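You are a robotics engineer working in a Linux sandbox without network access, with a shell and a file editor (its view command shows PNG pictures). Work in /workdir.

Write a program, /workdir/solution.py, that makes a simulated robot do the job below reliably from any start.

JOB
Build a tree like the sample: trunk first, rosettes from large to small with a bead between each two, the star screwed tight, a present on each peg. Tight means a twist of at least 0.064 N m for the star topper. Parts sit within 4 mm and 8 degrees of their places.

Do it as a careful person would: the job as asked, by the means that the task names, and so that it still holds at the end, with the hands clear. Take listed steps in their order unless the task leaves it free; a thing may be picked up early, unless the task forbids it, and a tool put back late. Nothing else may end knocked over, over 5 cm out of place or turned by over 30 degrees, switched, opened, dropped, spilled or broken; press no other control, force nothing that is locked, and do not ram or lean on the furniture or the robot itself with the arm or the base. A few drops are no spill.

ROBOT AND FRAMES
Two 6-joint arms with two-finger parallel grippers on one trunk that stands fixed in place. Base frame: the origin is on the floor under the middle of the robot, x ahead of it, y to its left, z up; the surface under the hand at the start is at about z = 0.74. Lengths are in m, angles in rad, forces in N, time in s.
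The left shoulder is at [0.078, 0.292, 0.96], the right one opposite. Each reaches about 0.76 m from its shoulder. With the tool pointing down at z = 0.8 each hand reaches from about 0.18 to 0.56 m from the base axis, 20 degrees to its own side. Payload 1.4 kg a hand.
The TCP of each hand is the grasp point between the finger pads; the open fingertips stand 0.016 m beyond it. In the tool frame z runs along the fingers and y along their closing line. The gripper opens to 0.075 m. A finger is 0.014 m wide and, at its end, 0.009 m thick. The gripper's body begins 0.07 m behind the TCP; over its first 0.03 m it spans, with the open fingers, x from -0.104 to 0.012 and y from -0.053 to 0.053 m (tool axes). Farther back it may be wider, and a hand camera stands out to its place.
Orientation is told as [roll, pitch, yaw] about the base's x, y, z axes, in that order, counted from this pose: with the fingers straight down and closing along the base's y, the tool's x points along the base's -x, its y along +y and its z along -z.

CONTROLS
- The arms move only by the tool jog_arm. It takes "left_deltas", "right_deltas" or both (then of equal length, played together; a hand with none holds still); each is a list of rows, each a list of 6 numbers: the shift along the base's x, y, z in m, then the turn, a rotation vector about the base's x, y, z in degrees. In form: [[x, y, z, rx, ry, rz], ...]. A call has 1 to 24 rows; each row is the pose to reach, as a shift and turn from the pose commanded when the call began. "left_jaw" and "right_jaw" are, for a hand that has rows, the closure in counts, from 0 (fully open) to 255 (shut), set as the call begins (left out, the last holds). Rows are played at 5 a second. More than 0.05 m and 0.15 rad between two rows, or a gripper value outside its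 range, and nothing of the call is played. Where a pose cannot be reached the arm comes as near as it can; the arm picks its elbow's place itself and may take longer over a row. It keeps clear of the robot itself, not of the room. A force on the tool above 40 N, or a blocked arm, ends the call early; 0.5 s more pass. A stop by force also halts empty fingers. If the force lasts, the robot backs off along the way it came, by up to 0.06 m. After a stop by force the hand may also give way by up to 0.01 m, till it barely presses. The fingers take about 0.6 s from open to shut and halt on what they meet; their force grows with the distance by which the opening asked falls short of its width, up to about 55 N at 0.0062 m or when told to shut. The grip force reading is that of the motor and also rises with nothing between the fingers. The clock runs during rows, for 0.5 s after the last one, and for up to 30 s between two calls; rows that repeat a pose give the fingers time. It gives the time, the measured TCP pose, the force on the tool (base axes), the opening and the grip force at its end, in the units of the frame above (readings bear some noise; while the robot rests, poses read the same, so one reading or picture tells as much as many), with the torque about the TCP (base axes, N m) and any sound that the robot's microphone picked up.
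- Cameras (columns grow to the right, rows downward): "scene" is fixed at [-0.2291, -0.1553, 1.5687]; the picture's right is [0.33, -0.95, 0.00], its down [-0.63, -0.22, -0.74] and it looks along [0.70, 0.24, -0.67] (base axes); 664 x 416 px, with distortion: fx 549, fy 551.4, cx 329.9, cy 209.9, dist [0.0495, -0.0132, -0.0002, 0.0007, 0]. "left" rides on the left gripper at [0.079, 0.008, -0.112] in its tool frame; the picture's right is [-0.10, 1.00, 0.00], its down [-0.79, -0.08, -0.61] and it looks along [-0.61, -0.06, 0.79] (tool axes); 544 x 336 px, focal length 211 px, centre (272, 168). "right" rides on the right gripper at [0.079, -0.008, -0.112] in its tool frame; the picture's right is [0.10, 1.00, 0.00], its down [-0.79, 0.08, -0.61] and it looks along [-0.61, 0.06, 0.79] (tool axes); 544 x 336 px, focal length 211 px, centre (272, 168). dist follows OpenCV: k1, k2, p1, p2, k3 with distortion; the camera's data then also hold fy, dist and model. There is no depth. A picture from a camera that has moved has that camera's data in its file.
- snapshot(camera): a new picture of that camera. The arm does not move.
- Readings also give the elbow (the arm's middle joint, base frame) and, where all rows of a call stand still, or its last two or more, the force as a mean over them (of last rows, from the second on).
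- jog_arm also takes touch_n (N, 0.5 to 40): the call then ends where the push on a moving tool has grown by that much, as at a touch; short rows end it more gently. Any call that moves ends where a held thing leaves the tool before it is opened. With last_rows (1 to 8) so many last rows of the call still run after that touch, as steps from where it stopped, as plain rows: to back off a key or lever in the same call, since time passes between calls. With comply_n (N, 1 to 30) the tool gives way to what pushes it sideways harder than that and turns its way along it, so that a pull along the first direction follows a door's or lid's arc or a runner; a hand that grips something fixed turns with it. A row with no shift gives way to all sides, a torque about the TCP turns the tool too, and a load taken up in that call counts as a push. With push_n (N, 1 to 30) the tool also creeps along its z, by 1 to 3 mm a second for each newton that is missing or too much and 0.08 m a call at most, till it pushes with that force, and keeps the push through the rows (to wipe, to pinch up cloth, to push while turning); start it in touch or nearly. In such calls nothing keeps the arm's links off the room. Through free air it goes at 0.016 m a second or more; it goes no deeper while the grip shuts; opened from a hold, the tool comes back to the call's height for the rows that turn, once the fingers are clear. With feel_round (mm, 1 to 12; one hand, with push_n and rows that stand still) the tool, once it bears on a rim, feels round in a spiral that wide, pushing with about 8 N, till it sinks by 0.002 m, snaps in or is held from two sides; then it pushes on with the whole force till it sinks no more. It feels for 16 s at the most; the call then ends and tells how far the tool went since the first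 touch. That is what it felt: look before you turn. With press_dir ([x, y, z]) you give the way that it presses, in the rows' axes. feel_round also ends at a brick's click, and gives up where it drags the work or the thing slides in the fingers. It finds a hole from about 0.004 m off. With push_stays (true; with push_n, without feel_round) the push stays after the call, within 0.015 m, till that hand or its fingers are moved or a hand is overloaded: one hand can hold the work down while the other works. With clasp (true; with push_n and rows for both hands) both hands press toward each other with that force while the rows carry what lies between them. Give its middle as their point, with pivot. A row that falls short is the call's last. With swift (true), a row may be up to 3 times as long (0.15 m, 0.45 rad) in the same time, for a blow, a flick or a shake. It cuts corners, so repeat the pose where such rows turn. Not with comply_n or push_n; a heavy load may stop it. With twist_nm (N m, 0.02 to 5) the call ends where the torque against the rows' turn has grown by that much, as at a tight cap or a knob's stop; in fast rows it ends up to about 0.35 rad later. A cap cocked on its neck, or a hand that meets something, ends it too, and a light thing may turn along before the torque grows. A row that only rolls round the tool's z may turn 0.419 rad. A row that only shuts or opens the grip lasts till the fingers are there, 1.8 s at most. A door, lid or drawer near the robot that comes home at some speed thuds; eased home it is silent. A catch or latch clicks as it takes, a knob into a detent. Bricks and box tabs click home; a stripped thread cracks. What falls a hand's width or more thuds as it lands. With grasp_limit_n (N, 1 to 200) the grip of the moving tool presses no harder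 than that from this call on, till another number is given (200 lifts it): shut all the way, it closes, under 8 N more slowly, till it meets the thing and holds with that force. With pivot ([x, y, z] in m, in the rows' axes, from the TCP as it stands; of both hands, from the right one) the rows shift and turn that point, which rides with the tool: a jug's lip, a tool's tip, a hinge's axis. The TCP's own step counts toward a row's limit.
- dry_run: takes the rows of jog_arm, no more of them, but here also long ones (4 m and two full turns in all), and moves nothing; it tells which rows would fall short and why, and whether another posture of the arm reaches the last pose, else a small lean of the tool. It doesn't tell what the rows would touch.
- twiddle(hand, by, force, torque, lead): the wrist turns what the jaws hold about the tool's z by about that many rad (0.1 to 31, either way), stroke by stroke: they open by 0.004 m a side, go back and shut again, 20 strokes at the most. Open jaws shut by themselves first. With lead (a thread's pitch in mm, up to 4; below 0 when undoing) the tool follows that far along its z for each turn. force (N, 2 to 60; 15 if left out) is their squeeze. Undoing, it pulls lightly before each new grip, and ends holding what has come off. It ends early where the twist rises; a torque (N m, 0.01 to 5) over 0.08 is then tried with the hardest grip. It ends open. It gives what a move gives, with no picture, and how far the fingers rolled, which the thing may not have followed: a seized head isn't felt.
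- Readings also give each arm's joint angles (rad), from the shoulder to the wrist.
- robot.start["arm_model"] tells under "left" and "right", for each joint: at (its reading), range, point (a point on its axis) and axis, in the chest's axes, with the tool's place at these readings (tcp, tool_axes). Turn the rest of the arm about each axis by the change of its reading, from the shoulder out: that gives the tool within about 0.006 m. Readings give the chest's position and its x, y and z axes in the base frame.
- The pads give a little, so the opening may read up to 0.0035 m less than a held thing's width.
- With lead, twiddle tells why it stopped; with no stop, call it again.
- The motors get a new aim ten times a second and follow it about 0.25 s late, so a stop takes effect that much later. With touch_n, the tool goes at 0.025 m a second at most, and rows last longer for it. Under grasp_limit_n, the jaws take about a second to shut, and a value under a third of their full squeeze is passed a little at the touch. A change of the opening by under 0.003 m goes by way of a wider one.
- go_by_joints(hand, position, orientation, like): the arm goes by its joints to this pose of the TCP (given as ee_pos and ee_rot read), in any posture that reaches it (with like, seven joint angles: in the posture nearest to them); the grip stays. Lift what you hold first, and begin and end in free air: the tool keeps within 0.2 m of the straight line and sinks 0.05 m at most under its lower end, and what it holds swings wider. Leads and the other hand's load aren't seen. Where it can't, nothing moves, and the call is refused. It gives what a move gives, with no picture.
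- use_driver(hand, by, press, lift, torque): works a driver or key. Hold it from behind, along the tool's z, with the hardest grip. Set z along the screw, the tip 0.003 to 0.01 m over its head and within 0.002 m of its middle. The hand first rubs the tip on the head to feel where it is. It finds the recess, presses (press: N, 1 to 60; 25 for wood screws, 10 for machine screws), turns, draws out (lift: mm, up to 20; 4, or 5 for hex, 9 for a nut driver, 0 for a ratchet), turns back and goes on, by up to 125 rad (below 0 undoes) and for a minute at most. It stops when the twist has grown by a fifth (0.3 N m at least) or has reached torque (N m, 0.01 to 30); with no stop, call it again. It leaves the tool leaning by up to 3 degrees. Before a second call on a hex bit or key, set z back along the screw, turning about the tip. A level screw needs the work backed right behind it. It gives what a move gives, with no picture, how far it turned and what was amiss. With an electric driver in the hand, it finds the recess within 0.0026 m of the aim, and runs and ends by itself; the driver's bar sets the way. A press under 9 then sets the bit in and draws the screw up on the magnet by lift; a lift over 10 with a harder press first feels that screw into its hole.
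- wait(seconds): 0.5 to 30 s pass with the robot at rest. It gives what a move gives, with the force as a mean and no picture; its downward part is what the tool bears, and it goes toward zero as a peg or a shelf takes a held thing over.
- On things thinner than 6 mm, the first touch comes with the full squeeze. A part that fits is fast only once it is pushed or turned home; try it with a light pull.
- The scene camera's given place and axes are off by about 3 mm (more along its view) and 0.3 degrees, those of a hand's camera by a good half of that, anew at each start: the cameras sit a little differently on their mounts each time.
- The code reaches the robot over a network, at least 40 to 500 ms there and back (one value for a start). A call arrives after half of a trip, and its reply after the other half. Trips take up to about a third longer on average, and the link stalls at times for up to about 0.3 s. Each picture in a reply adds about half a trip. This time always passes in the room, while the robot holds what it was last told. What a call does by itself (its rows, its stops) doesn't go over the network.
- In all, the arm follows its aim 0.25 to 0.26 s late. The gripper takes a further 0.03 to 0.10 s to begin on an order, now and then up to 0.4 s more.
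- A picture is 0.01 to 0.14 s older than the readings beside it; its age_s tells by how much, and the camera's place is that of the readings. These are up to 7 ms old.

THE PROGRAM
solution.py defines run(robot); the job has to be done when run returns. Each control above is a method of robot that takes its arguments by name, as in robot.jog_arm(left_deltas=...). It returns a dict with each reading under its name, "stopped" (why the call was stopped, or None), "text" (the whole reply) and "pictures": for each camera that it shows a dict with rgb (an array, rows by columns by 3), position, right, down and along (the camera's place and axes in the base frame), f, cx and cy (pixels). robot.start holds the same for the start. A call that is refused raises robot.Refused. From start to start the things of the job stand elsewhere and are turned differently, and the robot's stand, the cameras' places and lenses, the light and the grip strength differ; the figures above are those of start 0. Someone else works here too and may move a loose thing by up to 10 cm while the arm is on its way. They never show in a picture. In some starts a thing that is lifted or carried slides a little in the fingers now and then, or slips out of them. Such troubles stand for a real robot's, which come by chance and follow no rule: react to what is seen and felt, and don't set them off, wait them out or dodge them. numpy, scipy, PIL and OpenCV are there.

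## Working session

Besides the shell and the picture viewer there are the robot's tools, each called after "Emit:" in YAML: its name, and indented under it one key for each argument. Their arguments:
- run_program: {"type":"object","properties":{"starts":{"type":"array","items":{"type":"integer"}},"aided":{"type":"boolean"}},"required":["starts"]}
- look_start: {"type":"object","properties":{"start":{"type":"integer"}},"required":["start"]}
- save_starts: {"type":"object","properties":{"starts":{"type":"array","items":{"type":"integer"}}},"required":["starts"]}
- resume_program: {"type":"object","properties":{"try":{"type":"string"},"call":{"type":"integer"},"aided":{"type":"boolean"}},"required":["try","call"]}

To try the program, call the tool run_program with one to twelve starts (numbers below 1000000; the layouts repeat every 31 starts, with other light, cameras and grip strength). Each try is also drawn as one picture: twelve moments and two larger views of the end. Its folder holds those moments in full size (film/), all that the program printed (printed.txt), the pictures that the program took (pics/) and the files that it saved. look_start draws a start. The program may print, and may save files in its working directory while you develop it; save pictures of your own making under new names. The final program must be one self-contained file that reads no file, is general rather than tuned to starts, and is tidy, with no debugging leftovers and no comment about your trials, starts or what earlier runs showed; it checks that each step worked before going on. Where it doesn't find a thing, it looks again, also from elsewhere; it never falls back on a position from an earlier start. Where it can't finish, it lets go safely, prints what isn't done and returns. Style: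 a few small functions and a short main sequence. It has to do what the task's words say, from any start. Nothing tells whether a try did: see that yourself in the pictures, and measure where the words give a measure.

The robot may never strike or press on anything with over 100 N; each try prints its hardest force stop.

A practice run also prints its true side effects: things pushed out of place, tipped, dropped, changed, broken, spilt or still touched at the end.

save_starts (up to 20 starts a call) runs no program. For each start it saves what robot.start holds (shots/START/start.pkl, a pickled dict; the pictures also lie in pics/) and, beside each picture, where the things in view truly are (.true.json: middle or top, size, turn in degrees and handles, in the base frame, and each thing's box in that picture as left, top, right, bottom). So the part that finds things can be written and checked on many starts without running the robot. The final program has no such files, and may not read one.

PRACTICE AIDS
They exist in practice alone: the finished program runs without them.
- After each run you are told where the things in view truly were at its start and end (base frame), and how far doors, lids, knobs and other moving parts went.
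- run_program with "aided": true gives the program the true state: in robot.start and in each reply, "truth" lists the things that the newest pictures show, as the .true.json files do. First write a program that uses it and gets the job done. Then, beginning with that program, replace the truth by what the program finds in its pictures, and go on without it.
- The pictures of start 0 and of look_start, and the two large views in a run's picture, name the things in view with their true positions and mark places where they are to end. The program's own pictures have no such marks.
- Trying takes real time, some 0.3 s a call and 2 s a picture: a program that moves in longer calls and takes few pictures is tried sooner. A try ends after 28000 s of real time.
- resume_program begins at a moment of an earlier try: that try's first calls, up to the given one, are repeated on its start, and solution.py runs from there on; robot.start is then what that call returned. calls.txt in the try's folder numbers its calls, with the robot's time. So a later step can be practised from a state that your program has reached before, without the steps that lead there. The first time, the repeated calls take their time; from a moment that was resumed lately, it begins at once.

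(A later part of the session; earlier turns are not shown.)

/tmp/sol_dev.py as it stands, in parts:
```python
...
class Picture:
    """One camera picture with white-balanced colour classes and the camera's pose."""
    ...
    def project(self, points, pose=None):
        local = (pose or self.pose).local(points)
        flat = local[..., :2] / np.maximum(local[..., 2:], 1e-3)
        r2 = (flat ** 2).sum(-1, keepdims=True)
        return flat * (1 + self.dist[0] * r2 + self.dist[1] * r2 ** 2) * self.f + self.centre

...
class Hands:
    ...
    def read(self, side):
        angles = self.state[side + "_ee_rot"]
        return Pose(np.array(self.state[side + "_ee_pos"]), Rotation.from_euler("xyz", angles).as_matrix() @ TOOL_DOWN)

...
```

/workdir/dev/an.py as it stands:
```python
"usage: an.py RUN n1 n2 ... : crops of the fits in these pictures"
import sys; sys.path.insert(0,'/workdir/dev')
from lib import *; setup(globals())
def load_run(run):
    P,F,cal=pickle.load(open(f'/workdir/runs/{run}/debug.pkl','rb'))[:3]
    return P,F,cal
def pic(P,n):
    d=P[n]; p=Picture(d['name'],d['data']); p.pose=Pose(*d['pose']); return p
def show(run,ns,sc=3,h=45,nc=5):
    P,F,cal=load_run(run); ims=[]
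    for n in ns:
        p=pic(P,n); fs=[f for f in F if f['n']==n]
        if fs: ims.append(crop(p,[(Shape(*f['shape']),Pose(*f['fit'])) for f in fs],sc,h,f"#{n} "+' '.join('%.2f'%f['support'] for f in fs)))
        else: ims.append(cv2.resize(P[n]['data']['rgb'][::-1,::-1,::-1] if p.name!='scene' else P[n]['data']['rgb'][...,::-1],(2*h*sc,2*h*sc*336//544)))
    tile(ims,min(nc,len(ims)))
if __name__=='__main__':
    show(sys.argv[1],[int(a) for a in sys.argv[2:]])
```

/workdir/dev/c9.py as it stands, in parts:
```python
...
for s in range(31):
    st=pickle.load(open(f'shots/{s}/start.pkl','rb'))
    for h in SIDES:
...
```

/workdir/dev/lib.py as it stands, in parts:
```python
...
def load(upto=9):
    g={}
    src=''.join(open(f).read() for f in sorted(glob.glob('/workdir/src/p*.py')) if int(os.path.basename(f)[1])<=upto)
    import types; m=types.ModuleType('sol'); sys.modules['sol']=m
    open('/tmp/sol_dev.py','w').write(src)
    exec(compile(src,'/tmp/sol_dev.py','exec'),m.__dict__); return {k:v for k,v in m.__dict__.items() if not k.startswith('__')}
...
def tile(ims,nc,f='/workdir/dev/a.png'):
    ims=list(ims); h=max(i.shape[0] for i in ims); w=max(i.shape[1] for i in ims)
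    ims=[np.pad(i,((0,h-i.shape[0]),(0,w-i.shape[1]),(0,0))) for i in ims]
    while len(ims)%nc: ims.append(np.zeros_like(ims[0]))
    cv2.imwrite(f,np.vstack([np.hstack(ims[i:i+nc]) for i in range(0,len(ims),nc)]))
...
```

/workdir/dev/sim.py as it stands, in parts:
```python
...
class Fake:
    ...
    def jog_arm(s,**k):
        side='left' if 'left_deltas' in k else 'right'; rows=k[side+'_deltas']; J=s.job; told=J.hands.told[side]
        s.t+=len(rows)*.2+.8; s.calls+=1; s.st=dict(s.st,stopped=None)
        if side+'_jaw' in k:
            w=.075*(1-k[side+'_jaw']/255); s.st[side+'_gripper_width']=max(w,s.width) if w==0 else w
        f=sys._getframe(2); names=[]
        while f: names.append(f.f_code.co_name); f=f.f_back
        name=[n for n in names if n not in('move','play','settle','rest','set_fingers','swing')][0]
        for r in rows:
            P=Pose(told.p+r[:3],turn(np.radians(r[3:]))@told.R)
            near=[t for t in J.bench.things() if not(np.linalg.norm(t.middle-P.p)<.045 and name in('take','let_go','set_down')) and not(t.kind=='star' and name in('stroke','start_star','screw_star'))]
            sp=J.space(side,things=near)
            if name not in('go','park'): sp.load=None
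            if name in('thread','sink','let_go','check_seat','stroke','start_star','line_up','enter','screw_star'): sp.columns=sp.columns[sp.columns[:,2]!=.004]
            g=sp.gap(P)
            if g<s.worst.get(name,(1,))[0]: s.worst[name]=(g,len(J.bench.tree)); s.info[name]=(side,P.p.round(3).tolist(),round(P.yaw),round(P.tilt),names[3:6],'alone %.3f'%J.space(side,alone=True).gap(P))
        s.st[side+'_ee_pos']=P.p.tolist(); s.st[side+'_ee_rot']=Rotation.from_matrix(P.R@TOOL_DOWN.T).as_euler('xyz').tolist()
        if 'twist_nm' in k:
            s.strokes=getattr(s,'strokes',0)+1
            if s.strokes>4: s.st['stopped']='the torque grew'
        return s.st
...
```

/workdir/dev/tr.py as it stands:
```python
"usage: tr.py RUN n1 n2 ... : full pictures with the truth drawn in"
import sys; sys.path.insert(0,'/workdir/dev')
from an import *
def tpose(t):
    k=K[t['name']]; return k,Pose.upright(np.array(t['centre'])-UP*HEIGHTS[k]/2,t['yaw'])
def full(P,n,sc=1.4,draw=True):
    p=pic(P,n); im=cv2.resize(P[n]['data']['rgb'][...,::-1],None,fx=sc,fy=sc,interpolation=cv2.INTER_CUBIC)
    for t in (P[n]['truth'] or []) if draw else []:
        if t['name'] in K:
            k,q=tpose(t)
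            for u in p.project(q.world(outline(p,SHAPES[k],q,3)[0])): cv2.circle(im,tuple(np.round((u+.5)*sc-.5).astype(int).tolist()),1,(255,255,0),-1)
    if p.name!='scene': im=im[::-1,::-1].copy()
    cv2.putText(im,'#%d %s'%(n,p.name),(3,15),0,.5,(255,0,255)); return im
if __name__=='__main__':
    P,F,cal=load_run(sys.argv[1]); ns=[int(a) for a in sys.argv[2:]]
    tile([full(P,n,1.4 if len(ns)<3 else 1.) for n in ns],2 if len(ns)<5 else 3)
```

Emit:
run_program:
  starts: [0,1,6,9,13,18]
  aided: true

```text
start 0: the program ran to its end; ended at 1175 s after 665 calls; force stops 0; side effects: none; picture: runs/017_start0/film.png
truly, at the start (base frame, m): tree stand middle [0.489, 0.07, 0.868], turned -88.0 degrees; tree trunk middle [0.362, -0.124, 0.754], turned -62.0 degrees; paper rosette middle [0.59, 0.304, 0.749], turned -72.0 degrees; spacer bead middle [0.469, 0.258, 0.748], turned -96.0 degrees; paper rosette middle [0.642, -0.086, 0.749], turned -96.0 degrees; spacer bead middle [0.356, 0.189, 0.748], turned 107.0 degrees; paper rosette middle [0.47, 0.486, 0.749], turned -123.0 degrees; spacer bead middle [0.342, 0.093, 0.748], turned -99.0 degrees; paper rosette middle [0.536, -0.283, 0.749], turned 65.0 degrees; spacer bead middle [0.446, -0.079, 0.748], turned -61.0 degrees; paper rosette middle [0.382, 0.267, 0.749], turned -103.0 degrees; spacer bead middle [0.331, 0.013, 0.748], turned -93.0 degrees; paper rosette middle [0.487, -0.167, 0.749], turned -94.0 degrees; round present middle [0.61, 0.146, 0.755], turned -51.0 degrees; round present middle [0.637, 0.041, 0.755], turned 43.0 degrees; star topper middle [0.634, -0.286, 0.774], turned 124.0 degrees
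truly, at the end (base frame, m): tree stand middle [0.485, 0.073, 0.868], turned -86.0 degrees; paper rosette middle [0.486, 0.073, 0.797], turned -94.0 degrees; paper rosette middle [0.485, 0.072, 0.832], turned -71.0 degrees; paper rosette middle [0.486, 0.073, 0.867], turned 177.0 degrees; paper rosette middle [0.486, 0.072, 0.902], turned 108.0 degrees; paper rosette middle [0.485, 0.073, 0.936], turned -125.0 degrees; paper rosette middle [0.485, 0.072, 0.971], turned -69.0 degrees; round present middle [0.479, 0.16, 0.775], turned -90.0 degrees; round present middle [0.49, -0.015, 0.775], turned 73.0 degrees; star topper middle [0.485, 0.073, 1.019], turned -136.0 degrees; elf thigh middle [0.377, -0.595, 0.758], turned -90.0 degrees; elf hand middle [0.46, -0.614, 0.758], turned -150.0 degrees; elf head middle [0.579, -0.614, 0.764], turned -82.0 degrees; parts board middle [0.502, -0.675, 0.747], turned -90.0 degrees; elf thigh middle [0.377, -0.74, 0.758], turned -90.0 degrees
The tree is built.

start 1: the program ran to its end; ended at 1208 s after 701 calls; force stops 0; side effects: none; picture: runs/017_start1/film.png
truly, at the start (base frame, m): tree stand middle [0.537, -0.09, 0.868], turned -100.0 degrees; tree trunk middle [0.395, -0.264, 0.754], turned -90.0 degrees; paper rosette middle [0.71, 0.141, 0.749], turned -98.0 degrees; spacer bead middle [0.376, 0.08, 0.748], turned -101.0 degrees; paper rosette middle [0.65, -0.32, 0.749], turned -106.0 degrees; spacer bead middle [0.466, 0.059, 0.748], turned -101.0 degrees; paper rosette middle [0.516, 0.299, 0.749], turned -110.0 degrees; spacer bead middle [0.39, -0.017, 0.748], turned -50.0 degrees; paper rosette middle [0.556, -0.479, 0.749], turned -79.0 degrees; spacer bead middle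 [0.402, -0.074, 0.748], turned 64.0 degrees; paper rosette middle [0.508, 0.145, 0.749], turned -5.0 degrees; spacer bead middle [0.387, -0.206, 0.748], turned -100.0 degrees; paper rosette middle [0.514, -0.304, 0.749], turned -106.0 degrees; round present middle [0.671, -0.058, 0.755], turned -82.0 degrees; round present middle [0.651, -0.118, 0.755], turned -81.0 degrees; star topper middle [0.416, -0.365, 0.774], turned -173.0 degrees
truly, at the end (base frame, m): tree stand middle [0.537, -0.082, 0.868], turned -99.0 degrees; tree trunk middle [0.537, -0.082, 0.774], turned -86.0 degrees; paper rosette middle [0.537, -0.082, 0.797], turned -124.0 degrees; spacer bead middle [0.537, -0.082, 0.884], turned -135.0 degrees; paper rosette middle [0.537, -0.082, 0.832], turned -90.0 degrees; paper rosette middle [0.537, -0.082, 0.867], turned -154.0 degrees; spacer bead middle [0.537, -0.082, 0.815], turned -91.0 degrees; paper rosette middle [0.537, -0.082, 0.902], turned -45.0 degrees; spacer bead middle [0.537, -0.082, 0.919], turned 45.0 degrees; paper rosette middle [0.537, -0.082, 0.936], turned -29.0 degrees; spacer bead middle [0.537, -0.082, 0.954], turned -89.0 degrees; paper rosette middle [0.537, -0.082, 0.971], turned -49.0 degrees; round present middle [0.551, 0.005, 0.775], turned -153.0 degrees; round present middle [0.523, -0.168, 0.775], turned -48.0 degrees; star topper middle [0.537, -0.082, 1.019], turned -156.0 degrees
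The tree is built.

start 6: the program ran to its end; ended at 319 s after 175 calls; force stops 0; side effects: none; picture: runs/017_start6/film.png
truly, at the start (base frame, m): tree stand middle [0.56, -0.106, 0.868], turned -91.0 degrees; tree trunk middle [0.46, -0.215, 0.754], turned -77.0 degrees; paper rosette middle [0.721, 0.103, 0.749], turned -96.0 degrees; spacer bead middle [0.461, -0.018, 0.748], turned -72.0 degrees; paper rosette middle [0.625, -0.305, 0.749], turned -90.0 degrees; spacer bead middle [0.456, -0.115, 0.748], turned -84.0 degrees; paper rosette middle [0.518, 0.265, 0.749], turned -110.0 degrees; spacer bead middle [0.399, -0.002, 0.748], turned 45.0 degrees; paper rosette middle [0.44, -0.405, 0.749], turned -73.0 degrees; spacer bead middle [0.397, -0.076, 0.748], turned -85.0 degrees; paper rosette middle [0.474, 0.079, 0.749], turned 163.0 degrees; spacer bead middle [0.406, -0.24, 0.748], turned -67.0 degrees; paper rosette middle [0.477, -0.295, 0.749], turned -105.0 degrees; round present middle [0.574, 0.056, 0.755], turned -86.0 degrees; round present middle [0.674, -0.08, 0.755], turned 131.0 degrees; star topper middle [0.629, -0.427, 0.774], turned -61.0 degrees
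truly, at the end (base frame, m): tree stand middle [0.56, -0.106, 0.868], turned -91.0 degrees; tree trunk middle [0.561, -0.106, 0.774], turned -69.0 degrees; paper rosette middle [0.633, 0.162, 0.749], turned -90.0 degrees; spacer bead middle [0.461, -0.018, 0.748], turned -72.0 degrees; paper rosette middle [0.625, -0.305, 0.749], turned -90.0 degrees; spacer bead middle [0.456, -0.115, 0.748], turned -84.0 degrees; paper rosette middle [0.518, 0.265, 0.749], turned -110.0 degrees; spacer bead middle [0.399, -0.002, 0.748], turned 45.0 degrees; paper rosette middle [0.44, -0.405, 0.749], turned -73.0 degrees; spacer bead middle [0.397, -0.076, 0.748], turned -85.0 degrees; paper rosette middle [0.474, 0.079, 0.749], turned 163.0 degrees; spacer bead middle [0.406, -0.24, 0.748], turned -67.0 degrees; paper rosette middle [0.477, -0.295, 0.749], turned -105.0 degrees; round present middle [0.574, 0.056, 0.755], turned -86.0 degrees; round present middle [0.674, -0.08, 0.755], turned 131.0 degrees; star topper middle [0.629, -0.427, 0.774], turned -61.0 degrees
Trouble: the right camera does not show the rosette over its pin.
Trouble: the right camera does not show the rosette over its pin.
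Trouble: the left arm stopped: stopped in row 5 (left hand): the arm was blocked (forearm on something outside); the commanded pose is now the measured one.
Trouble: the right camera does not show the rosette over its pin.
Trouble: the bead is not where it was.
Trouble: the right arm has no free way.
Not done: the rosette (140 mm), the bead (22 mm), the rosette (122 mm), the bead (22 mm), the rosette (104 mm), the bead (22 mm), the rosette (86 mm), the bead (22 mm), the rosette (68 mm), the bead (22 mm), the rosette (52 mm), the star, the first present, the second present

start 9: the program ran to its end; ended at 329 s after 171 calls; force stops 0; side effects: rt rosette is still touched; picture: runs/017_start9/film.png
truly, at the start (base frame, m): tree stand middle [0.535, 0.015, 0.868], turned -90.0 degrees; tree trunk middle [0.414, -0.157, 0.754], turned -91.0 degrees; paper rosette middle [0.692, 0.234, 0.749], turned -87.0 degrees; spacer bead middle [0.431, 0.142, 0.748], turned -83.0 degrees; paper rosette middle [0.643, -0.248, 0.749], turned -83.0 degrees; spacer bead middle [0.402, 0.088, 0.748], turned -143.0 degrees; paper rosette middle [0.621, 0.419, 0.749], turned -142.0 degrees; spacer bead middle [0.438, 0.042, 0.748], turned -61.0 degrees; paper rosette middle [0.563, -0.389, 0.749], turned -76.0 degrees; spacer bead middle [0.435, -0.01, 0.748], turned -67.0 degrees; paper rosette middle [0.43, 0.224, 0.749], turned 151.0 degrees; spacer bead middle [0.401, -0.056, 0.748], turned -64.0 degrees; paper rosette middle [0.498, -0.143, 0.749], turned 157.0 degrees; round present middle [0.559, 0.181, 0.755], turned -95.0 degrees; round present middle [0.662, 0.069, 0.755], turned -153.0 degrees; star topper middle [0.521, -0.263, 0.774],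 turned -2.0 degrees
truly, at the end (base frame, m): tree stand middle [0.535, 0.015, 0.868], turned -90.0 degrees; paper rosette middle [0.535, 0.015, 0.797], turned -103.0 degrees; spacer bead middle [0.431, 0.142, 0.748], turned -83.0 degrees; paper rosette middle [0.628, -0.257, 0.767], turned -82.0 degrees; spacer bead middle [0.402, 0.088, 0.748], turned -143.0 degrees; paper rosette middle [0.621, 0.419, 0.749], turned -142.0 degrees; spacer bead middle [0.536, 0.014, 0.815], turned -54.0 degrees; paper rosette middle [0.563, -0.389, 0.749], turned -76.0 degrees; spacer bead middle [0.435, -0.01, 0.748], turned -67.0 degrees; paper rosette middle [0.43, 0.224, 0.749], turned 151.0 degrees; spacer bead middle [0.401, -0.056, 0.748], turned -64.0 degrees; paper rosette middle [0.498, -0.143, 0.749], turned 157.0 degrees; round present middle [0.559, 0.181, 0.755], turned -95.0 degrees; round present middle [0.662, 0.069, 0.755], turned -153.0 degrees; star topper middle [0.521, -0.263, 0.774], turned -2.0 degrees; sample tree middle [0.813, -0.223, 0.897], turned -88.0 degrees
Trouble: the right arm has no free way.
Trouble: the right arm has no free way.
Trouble: the right arm has no free way.
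Trouble: the right arm has no free way.
Trouble: the right arm has no free way.
Trouble: the right arm has no free way.
Trouble: there is no free place on the table.
Trouble: the right arm has no free way.
Trouble: the right arm has no free way.
Trouble: the right arm has no free way.
Trouble: the right arm has no free way.
Trouble: the right arm has no free way.
Not done: the rosette (122 mm), the bead (22 mm), the rosette (104 mm), the bead (22 mm), the rosette (86 mm), the bead (22 mm), the rosette (68 mm), the bead (22 mm), the rosette (52 mm), the star, the first present, the second present

start 13: the program ran to its end; ended at 1335 s after 723 calls; force stops 0; side effects: none; picture: runs/017_start13/film.png
truly, at the start (base frame, m): tree stand middle [0.537, -0.113, 0.868], turned -92.0 degrees; tree trunk middle [0.379, -0.236, 0.754], turned -93.0 degrees; paper rosette middle [0.654, 0.097, 0.749], turned -90.0 degrees; spacer bead middle [0.409, 0.093, 0.748], turned 134.0 degrees; paper rosette middle [0.621, -0.307, 0.749], turned 94.0 degrees; spacer bead middle [0.411, -0.001, 0.748], turned -98.0 degrees; paper rosette middle [0.625, 0.262, 0.749], turned -141.0 degrees; spacer bead middle [0.42, -0.041, 0.748], turned -177.0 degrees; paper rosette middle [0.485, -0.399, 0.749], turned -91.0 degrees; spacer bead middle [0.399, -0.131, 0.748], turned 32.0 degrees; paper rosette middle [0.483, 0.065, 0.749], turned 86.0 degrees; spacer bead middle [0.409, -0.188, 0.748], turned -96.0 degrees; paper rosette middle [0.483, -0.277, 0.749], turned -106.0 degrees; round present middle [0.671, -0.05, 0.755], turned -121.0 degrees; round present middle [0.646, -0.139, 0.755], turned -66.0 degrees; star topper middle [0.399, -0.355,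 0.774], turned -142.0 degrees
truly, at the end (base frame, m): tree stand middle [0.533, -0.11, 0.868], turned -95.0 degrees; tree trunk middle [0.533, -0.109, 0.774], turned -94.0 degrees; paper rosette middle [0.533, -0.11, 0.797], turned -110.0 degrees; paper rosette middle [0.533, -0.11, 0.832], turned 117.0 degrees; spacer bead middle [0.533, -0.11, 0.954], turned -121.0 degrees; paper rosette middle [0.533, -0.11, 0.867], turned -180.0 degrees; spacer bead middle [0.533, -0.109, 0.919], turned 131.0 degrees; paper rosette middle [0.533, -0.11, 0.902], turned -67.0 degrees; spacer bead middle [0.533, -0.11, 0.884], turned 30.0 degrees; paper rosette middle [0.533, -0.11, 0.936], turned 63.0 degrees; paper rosette middle [0.533, -0.11, 0.971], turned -71.0 degrees; round present middle [0.526, -0.197, 0.775], turned -64.0 degrees; round present middle [0.541, -0.022, 0.775], turned -122.0 degrees; star topper middle [0.533, -0.11, 1.019], turned -160.0 degrees
Trouble: the rosette is not where it was.
Trouble: the fingers closed to 0 mm on the present.
The tree is built.

start 18: the program ran to its end; ended at 1701 s after 802 calls; force stops 0; side effects: none; picture: runs/017_start18/film.png
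truly, at the start (base frame, m): tree stand middle [0.562, -0.091, 0.868], turned -94.0 degrees; tree trunk middle [0.392, -0.237, 0.754], turned -85.0 degrees; paper rosette middle [0.639, 0.111, 0.749], turned -88.0 degrees; spacer bead middle [0.453, -0.011, 0.748], turned 0.0 degrees; paper rosette middle [0.663, -0.339, 0.749], turned -92.0 degrees; spacer bead middle [0.455, 0.033, 0.748], turned -115.0 degrees; paper rosette middle [0.532, 0.301, 0.749], turned -54.0 degrees; spacer bead middle [0.424, -0.051, 0.748], turned -92.0 degrees; paper rosette middle [0.512, -0.48, 0.749], turned -107.0 degrees; spacer bead middle [0.446, -0.105, 0.748], turned -106.0 degrees; paper rosette middle [0.464, 0.145, 0.749], turned -60.0 degrees; spacer bead middle [0.386, -0.14, 0.748], turned 9.0 degrees; paper rosette middle [0.424, -0.309, 0.749], turned -69.0 degrees; round present middle [0.707, -0.077, 0.755], turned -93.0 degrees; round present middle [0.678, -0.132, 0.755], turned -91.0 degrees; star topper middle [0.657, -0.542, 0.774], turned 70.0 degrees
truly, at the end (base frame, m): tree stand middle [0.56, -0.087, 0.868], turned -100.0 degrees; tree trunk middle [0.56, -0.088, 0.774], turned -95.0 degrees; paper rosette middle [0.56, -0.087, 0.797], turned -111.0 degrees; spacer bead middle [0.56, -0.087, 0.884], turned -6.0 degrees; paper rosette middle [0.56, -0.087, 0.832], turned -71.0 degrees; spacer bead middle [0.56, -0.087, 0.919], turned -138.0 degrees; paper rosette middle [0.56, -0.087, 0.867], turned -101.0 degrees; spacer bead middle [0.56, -0.087, 0.849], turned -94.0 degrees; paper rosette middle [0.56, -0.088, 0.902], turned -66.0 degrees; spacer bead middle [0.56, -0.088, 0.815], turned -93.0 degrees; paper rosette middle [0.56, -0.087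, 0.936], turned -93.0 degrees; spacer bead middle [0.56, -0.087, 0.954], turned -4.0 degrees; paper rosette middle [0.56, -0.087, 0.971], turned -49.0 degrees; round present middle [0.574, -0.001, 0.775], turned 179.0 degrees; round present middle [0.546, -0.174, 0.775], turned -35.0 degrees; star topper middle [0.56, -0.087, 1.019], turned 112.0 degrees
Trouble: the present is not where it was.
Trouble: the right camera does not show the rosette over its pin.
Trouble: the right camera does not show the rosette over its pin.
Trouble: the left arm stopped: stopped in row 5 (left hand): the arm was blocked (forearm on something outside); the commanded pose is now the measured one.
The tree is built.
```

View /workdir/runs/017_start13/film.png

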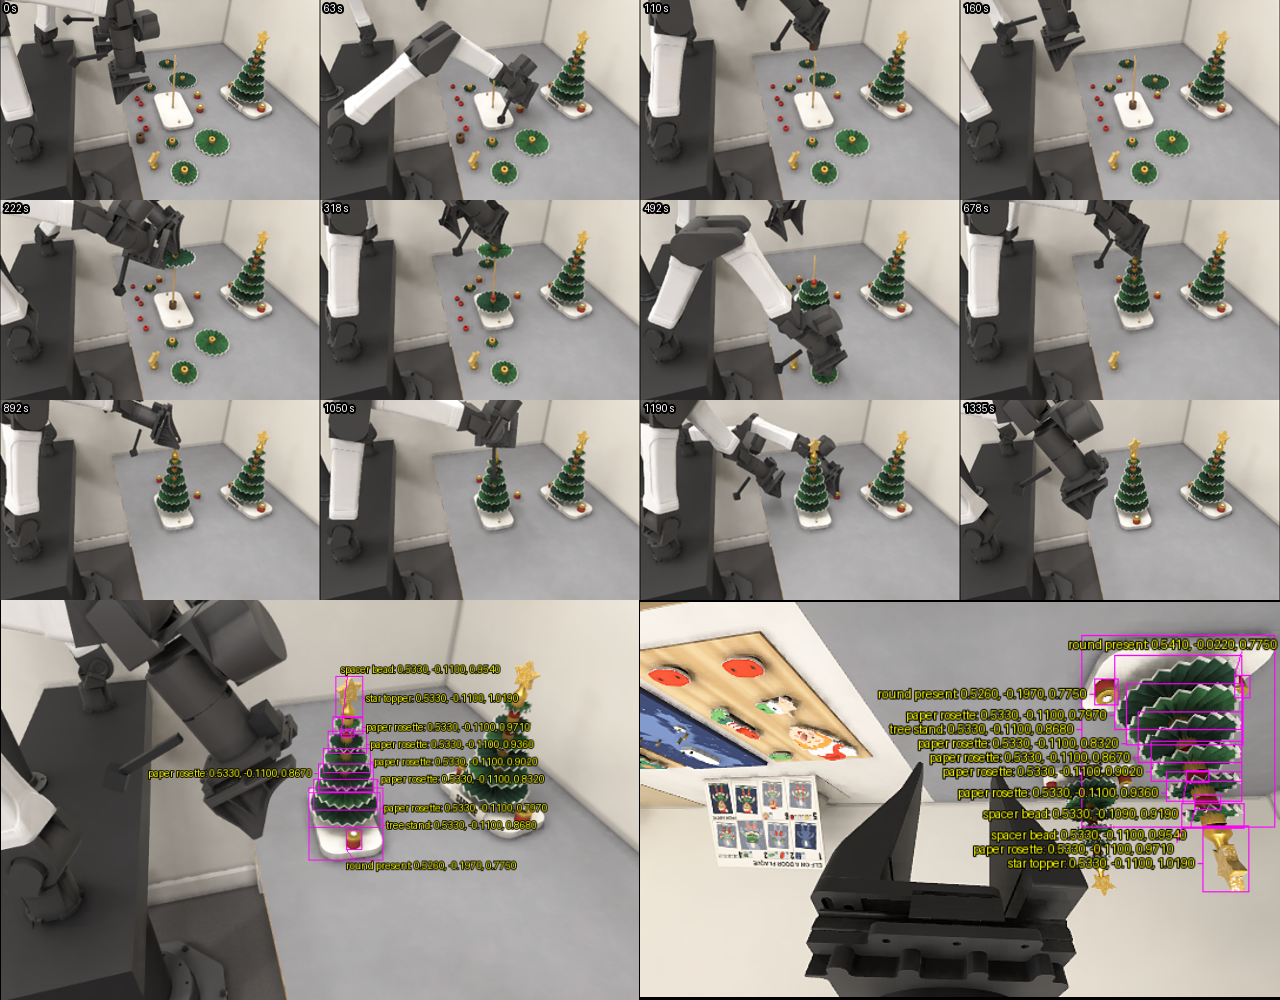

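```bash
cd /workdir; cp -r src src_017; cat > dev/sum.sh <<'EOF'
#!/bin/bash
# sum.sh RUN : compact summary of all starts of a run
cd /workdir
for d in runs/$1_start*; do echo "== $d"
grep "sink" $d/log.txt | awk '{n=NF-7; printf "%s%s%d%s ", substr($3,1,2), ($4=="True"?"":"!"), n, ($6>0?"L"$6:"")}'; echo
grep " seat" $d/log.txt | awk '{ if ($6<0.6) printf "seat %s %s %s%s%s | ", substr($3,1,2),$6,$7,$8,$9}'
grep -c "stroke" $d/log.txt | tr '\n' ' '; grep "stroke" $d/log.txt | tail -3 | awk '{printf "%s w%s Tz%s | ", $3,$7,$9}'; echo
grep "CALL" $d/log.txt | grep -v "torque grew" | sed 's/jog_arm stopped://; s/; the commanded.*one//; s/None heard//' | cut -c1-140 | head -6; done
EOF
chmod +x dev/sum.sh; dev/sum.sh 017
```

```text
== runs/017_start0
tr4 ro5 be4 ro5 be5 ro3 be3 ro5 be7 ro7 be3 ro5 st1 pr2 pr3 
26 False w48 Tz0.0 | True w10 Tz-0.07 | True w10 Tz-0.03 | 
== runs/017_start1
tr3 ro3L3 be4 ro5 be3 ro3L3 be3 ro5 be4 ro5 be3 ro4 st1 pr2 pr3 
25 False w48 Tz0.06 | True w10 Tz0.01 | True w10 Tz-0.12 | 
== runs/017_start13
tr6 ro2 be4 ro5 be4 ro2L2 be3 ro6 be3 ro4 be4 ro4 st1 pr2 pr2 
25 False w48 Tz-0.02 | True w10 Tz-0.09 | True w10 Tz-0.07 | 
== runs/017_start18
tr3 ro3L5 be5 ro4 be3 ro3L5 be3 ro3 be4 ro9 be4 ro3 st3 pr4 pr2 
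25 False w10 Tz0.1 | True w48 Tz-0.1 | True w48 Tz-0.11 | 
 332.3 CALL 152  stopped in row 5 (left hand): the arm was blocked (forearm on something outside) []
== runs/017_start6
tr3 
0 
 191.1 CALL 108  stopped in row 5 (left hand): the arm was blocked (forearm on something outside) []
== runs/017_start9
tr3 ro4 be4 
0 
```

```bash
cd /workdir && f(){ grep -B$3 -m1 "$2" runs/017_start$1/log.txt | cut -c1-165; echo; }; f 6 "does not show" 5; f 6 "blocked" 5; f 9 "no free way" 5; f 13 "closed to 0" 13; f 18 "not where" 6; grep -m2 SURVEY runs/017_start6/log.txt | cut -c1-420; python - <<'EOF'
import sys; sys.path.insert(0,'/workdir/dev')
from tr import *
import re
ims=[]
def before(run,text,k=1):
    L=open(f'runs/{run}/log.txt').read().split('\n'); i=[i for i,l in enumerate(L) if text in l][0]
    ns=list(dict.fromkeys(int(re.search(r'#(\d+)',x).group(1)) for x in L[:i] if 'locate' in x)); return ns[-k:]
for run,text,k in(('017_start6','does not show',2),('017_start13','closed to 0',2),('017_start18','not where',2)):
    P,F,cal=load_run(run); ims+=[full(P,n,1.,True) for n in before(run,text,k)]
tile(ims,3)
EOF
```

```text
 128.9       play 67 r at [461.4, -193.0, 1015.0] yt 41 56 lag [-1.2, -1.9, -0.6] w 75.0 F [-0.7, 0.0, 0.6] Tz 0.0 
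 128.9    locate #14 left gold sup 0.76 [-0.3, -0.5, 1.1]
 128.9    locate #14 left brass sup 0.97 [0.5, 0.8, -0.8]
 128.9    locate #15 right gold sup 0.38 [-4.1, 4.3, 0.8]
 128.9    locate #15 right brass sup 0.97 [-0.9, 0.9, -0.7]
 128.9 PRINT Trouble: the right camera does not show the rosette over its pin.

 184.9       play 100 r at [268.0, -210.2, 1023.0] yt 5 8 lag [-0.1, -0.1, -0.6] w 75.0 F [-0.4, -0.7, -0.1] Tz 0.03 
 186.8       play 102 l at [343.3, 229.0, 1044.5] yt -15 32 lag [-1.6, 0.3, 0.3] w 19.6 F [1.5, 0.2, 1.7] Tz 0.02 
 188.1       play 103 l at [343.1, 229.1, 1044.4] yt -15 32 lag [-1.8, 0.4, 0.2] w 19.6 F [0.1, -0.6, -0.3] Tz 0.09 
 189.9       play 105 r at [345.4, -227.1, 1043.4] yt 15 33 lag [0.5, 1.7, -0.8] w 75.0 F [2.2, 0.4, 1.4] Tz -0.03 
 191.1       play 106 r at [345.2, -226.8, 1043.2] yt 15 33 lag [0.3, 1.9, -1.0] w 75.0 F [0.9, 0.0, 0.7] Tz -0.05 
 191.1 CALL 108 jog_arm stopped: stopped in row 5 (left hand): the arm was blocked (forearm on something outside); the commanded pose is now the measured one heard: 

 242.1       play 128 r at [631.7, -252.1, 766.3] yt 35 47 lag [-2.2, 0.8, -6.7] w 19.5 F [0.6, 1.0, -0.4] Tz 0.0 
 242.1 took; width 19.5 foot-corner [-2.4, -1.7, -11.8]
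 245.4       play 129 l at [332.0, 380.3, 1003.7] yt 15 30 lag [-2.2, -0.8, -0.3] w 33.7 F [-0.5, 0.6, -2.1] Tz 0.03 
 246.9       play 130 l at [332.0, 380.3, 1003.8] yt 15 30 lag [-2.2, -0.8, -0.2] w 33.7 F [0.3, 0.2, -0.2] Tz 0.03 
 248.7       play 131 l at [333.0, 380.9, 1002.6] yt 15 30 lag [-1.1, -0.2, -1.4] w 33.7 F [0.0, 0.0, -0.7] Tz -0.02 
 248.7 PRINT Trouble: the right arm has no free way.

1221.3    locate #104 right gold sup 0.89 [-0.5, 0.3, -0.3]
1221.3    locate #105 right gold sup 0.89 [0.1, -0.0, 0.2]
1221.3 TAKE present r14 right yaw-0 tilt 53 gap 11 [562.1, 186.8, 742.4] call 658
1226.6       play 659 r at [565.3, 187.7, 764.8] yt 44 53 lag [1.7, -0.6, 2.3] w 50.8 F [0.8, 0.5, 1.0] Tz 0.02 
1227.9       play 660 r at [562.6, 186.0, 748.3] yt 44 52 lag [-0.9, -2.1, -7.9] w 50.8 F [-0.2, -0.8, 0.2] Tz -0.01 
1230.2       play 661 r at [563.6, 189.6, 760.2] yt 44 53 lag [0.1, 1.4, 3.8] w 50.8 F [-1.6, -1.7, 1.3] Tz -0.02 
1231.6       play 662 r at [561.9, 186.9, 750.6] yt 44 52 lag [-1.6, -1.2, -5.5] w 50.8 F [1.8, 1.9, -0.8] Tz 0.04 
1233.9       play 663 r at [565.2, 190.1, 763.0] yt 44 53 lag [1.6, 1.9, 6.5] w 50.8 F [-1.5, -1.3, 1.7] Tz 0.05 
1236.1       play 664 r at [560.9, 185.8, 744.0] yt 44 52 lag [-2.5, -2.3, -12.0] w 50.8 F [0.4, 1.0, -1.7] Tz -0.01 
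1239.0       play 665 r at [564.1, 188.5, 766.4] yt 44 53 lag [0.5, 0.3, 10.0] w 50.8 F [-1.2, -0.8, 1.0] Tz 0.0 
1243.5       play 666 r at [565.5, 190.3, 766.6] yt 44 53 lag [1.9, 2.0, 10.0] w 0.0 F [0.1, 0.4, 0.3] Tz -0.01 
1244.9       play 667 r at [565.1, 189.0, 765.3] yt 43 53 lag [1.5, 0.8, 8.9] w 50.7 F [-0.5, 0.1, 1.0] Tz 0.05 
1248.4       play 668 r at [555.2, 178.8, 786.3] yt 44 53 lag [2.5, 1.0, 2.5] w 50.7 F [5.5, 3.9, -1.8] Tz -0.03 
1248.4 PRINT Trouble: the fingers closed to 0 mm on the present.

 109.0       play 39 r at [691.2, -87.6, 794.3] yt 29 48 lag [3.7, -3.8, 10.2] w 50.0 F [-6.1, -2.5, 0.8] Tz 0.06 
 110.5       play 40 r at [691.3, -87.7, 794.5] yt 29 48 lag [3.8, -3.9, 10.4] w 50.0 F [-1.8, -0.6, 0.8] Tz -0.04 
 110.5    locate #9 right gold sup 0.00 [0.0, -0.0, 0.0]
 110.5    locate #10 right gold sup 0.00 [-0.0, 0.0, 0.0]
 110.5    locate #9 right gold sup 0.00 [0.0, -0.0, 0.0]
 110.5    locate #10 right gold sup 0.00 [-0.0, 0.0, 0.0]
 110.5 PRINT Trouble: the present is not where it was.

  21.1 SURVEY [561.7, -104.0, 995.5] yaw 89.0 [('be', 11, 462, -15), ('be', 11, 457, -112), ('ro', 51, 518, 267), ('ro', 68, 721, 105), ('be', 11, 400, 0), ('ro', 33, 475, 81), ('ro', 61, 625, -302), ('st', 25, 629, -423), ('tr', 15, 462, -213), ('be', 11, 398, -74), ('be', 11, 408, -238), ('ro', 43, 443, -403), ('pr', 14, 575, 58)]
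 152.4 SURVEY [562.8, -104.1, 995.5] yaw 88.5 [('be', 11, 457, -113), ('ro', 51, 518, 267), ('be', 11, 462, -15), ('ro', 33, 474, 81), ('st', 25, 629, -423), ('be', 11, 408, -239), ('ro', 43, 443, -404), ('ro', 61, 626, -303), ('be', 11, 400, 0), ('be', 11, 399, -74), ('pr', 14, 575, 58), ('ro', 25, 476, -293), ('be', 11, 668, -78)]
```

View /workdir/dev/a.png

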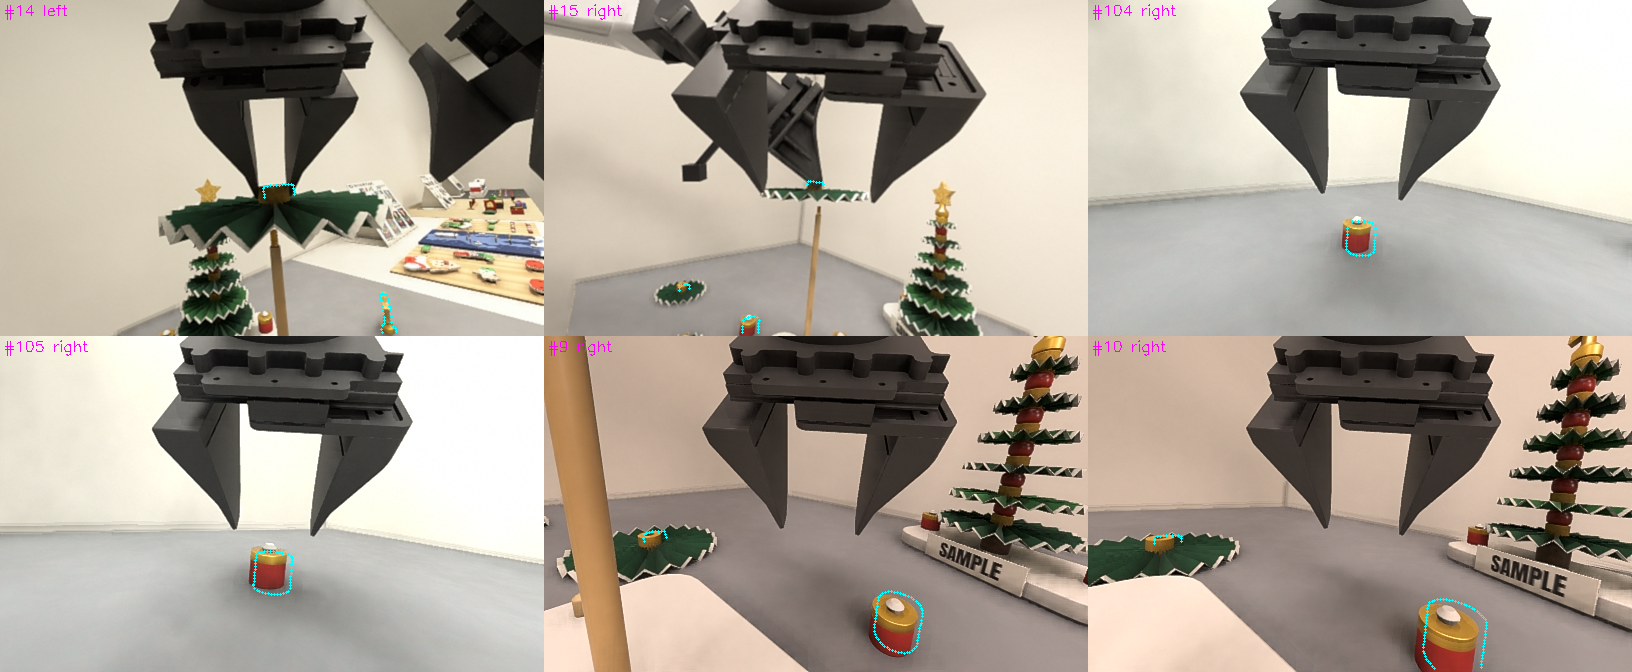

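```bash
cd /workdir && python - <<'EOF'
import sys; sys.path.insert(0,'/workdir/dev')
from tr import *
ims=[]
for s in(6,18,0,9):
    st=pickle.load(open(f'shots/{s}/start.pkl','rb')); d=st['pictures']['scene']; p=Picture('scene',d); im=d['rgb'][...,::-1].copy()
    for y in(.3,.4,.5,.6):
        u=p.project(np.array([[x,y,.74] for x in np.linspace(.3,1.1,9)])); cv2.polylines(im,[u.astype(np.int32)],False,(255,0,255)); cv2.putText(im,str(y),tuple(u[-1].astype(int).tolist()),0,.4,(0,0,255))
    cv2.putText(im,str(s),(5,20),0,.7,(255,0,255)); ims.append(im)
tile(ims,2)
EOF
grep -A3 "CALL 108" runs/017_start6/log.txt | cut -c1-140;  grep -A1 "CALL 152" runs/017_start18/log.txt | cut -c1-140
```

```text
 191.1 CALL 108 jog_arm stopped: stopped in row 5 (left hand): the arm was blocked (forearm on something outside); the commanded pose is now
 193.5       play 108 l at [328.9, 384.7, 1037.7] yt 1 24 lag [0.0, 0.0, 0.0] w 19.4 F [-0.1, -0.8, -0.4] Tz -0.02 stopped in row 5 (left ha
 193.5 PRINT Trouble: the left arm stopped: stopped in row 5 (left hand): the arm was blocked (forearm on something outside); the commanded 
 195.6       play 109 l at [269.2, 154.6, 1022.0] yt -5 8 lag [1.1, 4.2, -1.5] w 19.4 F [-1.0, 1.3, -0.1] Tz -0.03 
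 332.3 CALL 152 jog_arm stopped: stopped in row 5 (left hand): the arm was blocked (forearm on something outside); the commanded pose is now
 335.4       play 152 l at [324.9, 379.0, 1037.1] yt 1 24 lag [0.0, 0.0, 0.0] w 19.3 F [0.5, -0.9, 0.7] Tz 0.01 stopped in row 5 (left hand)
```

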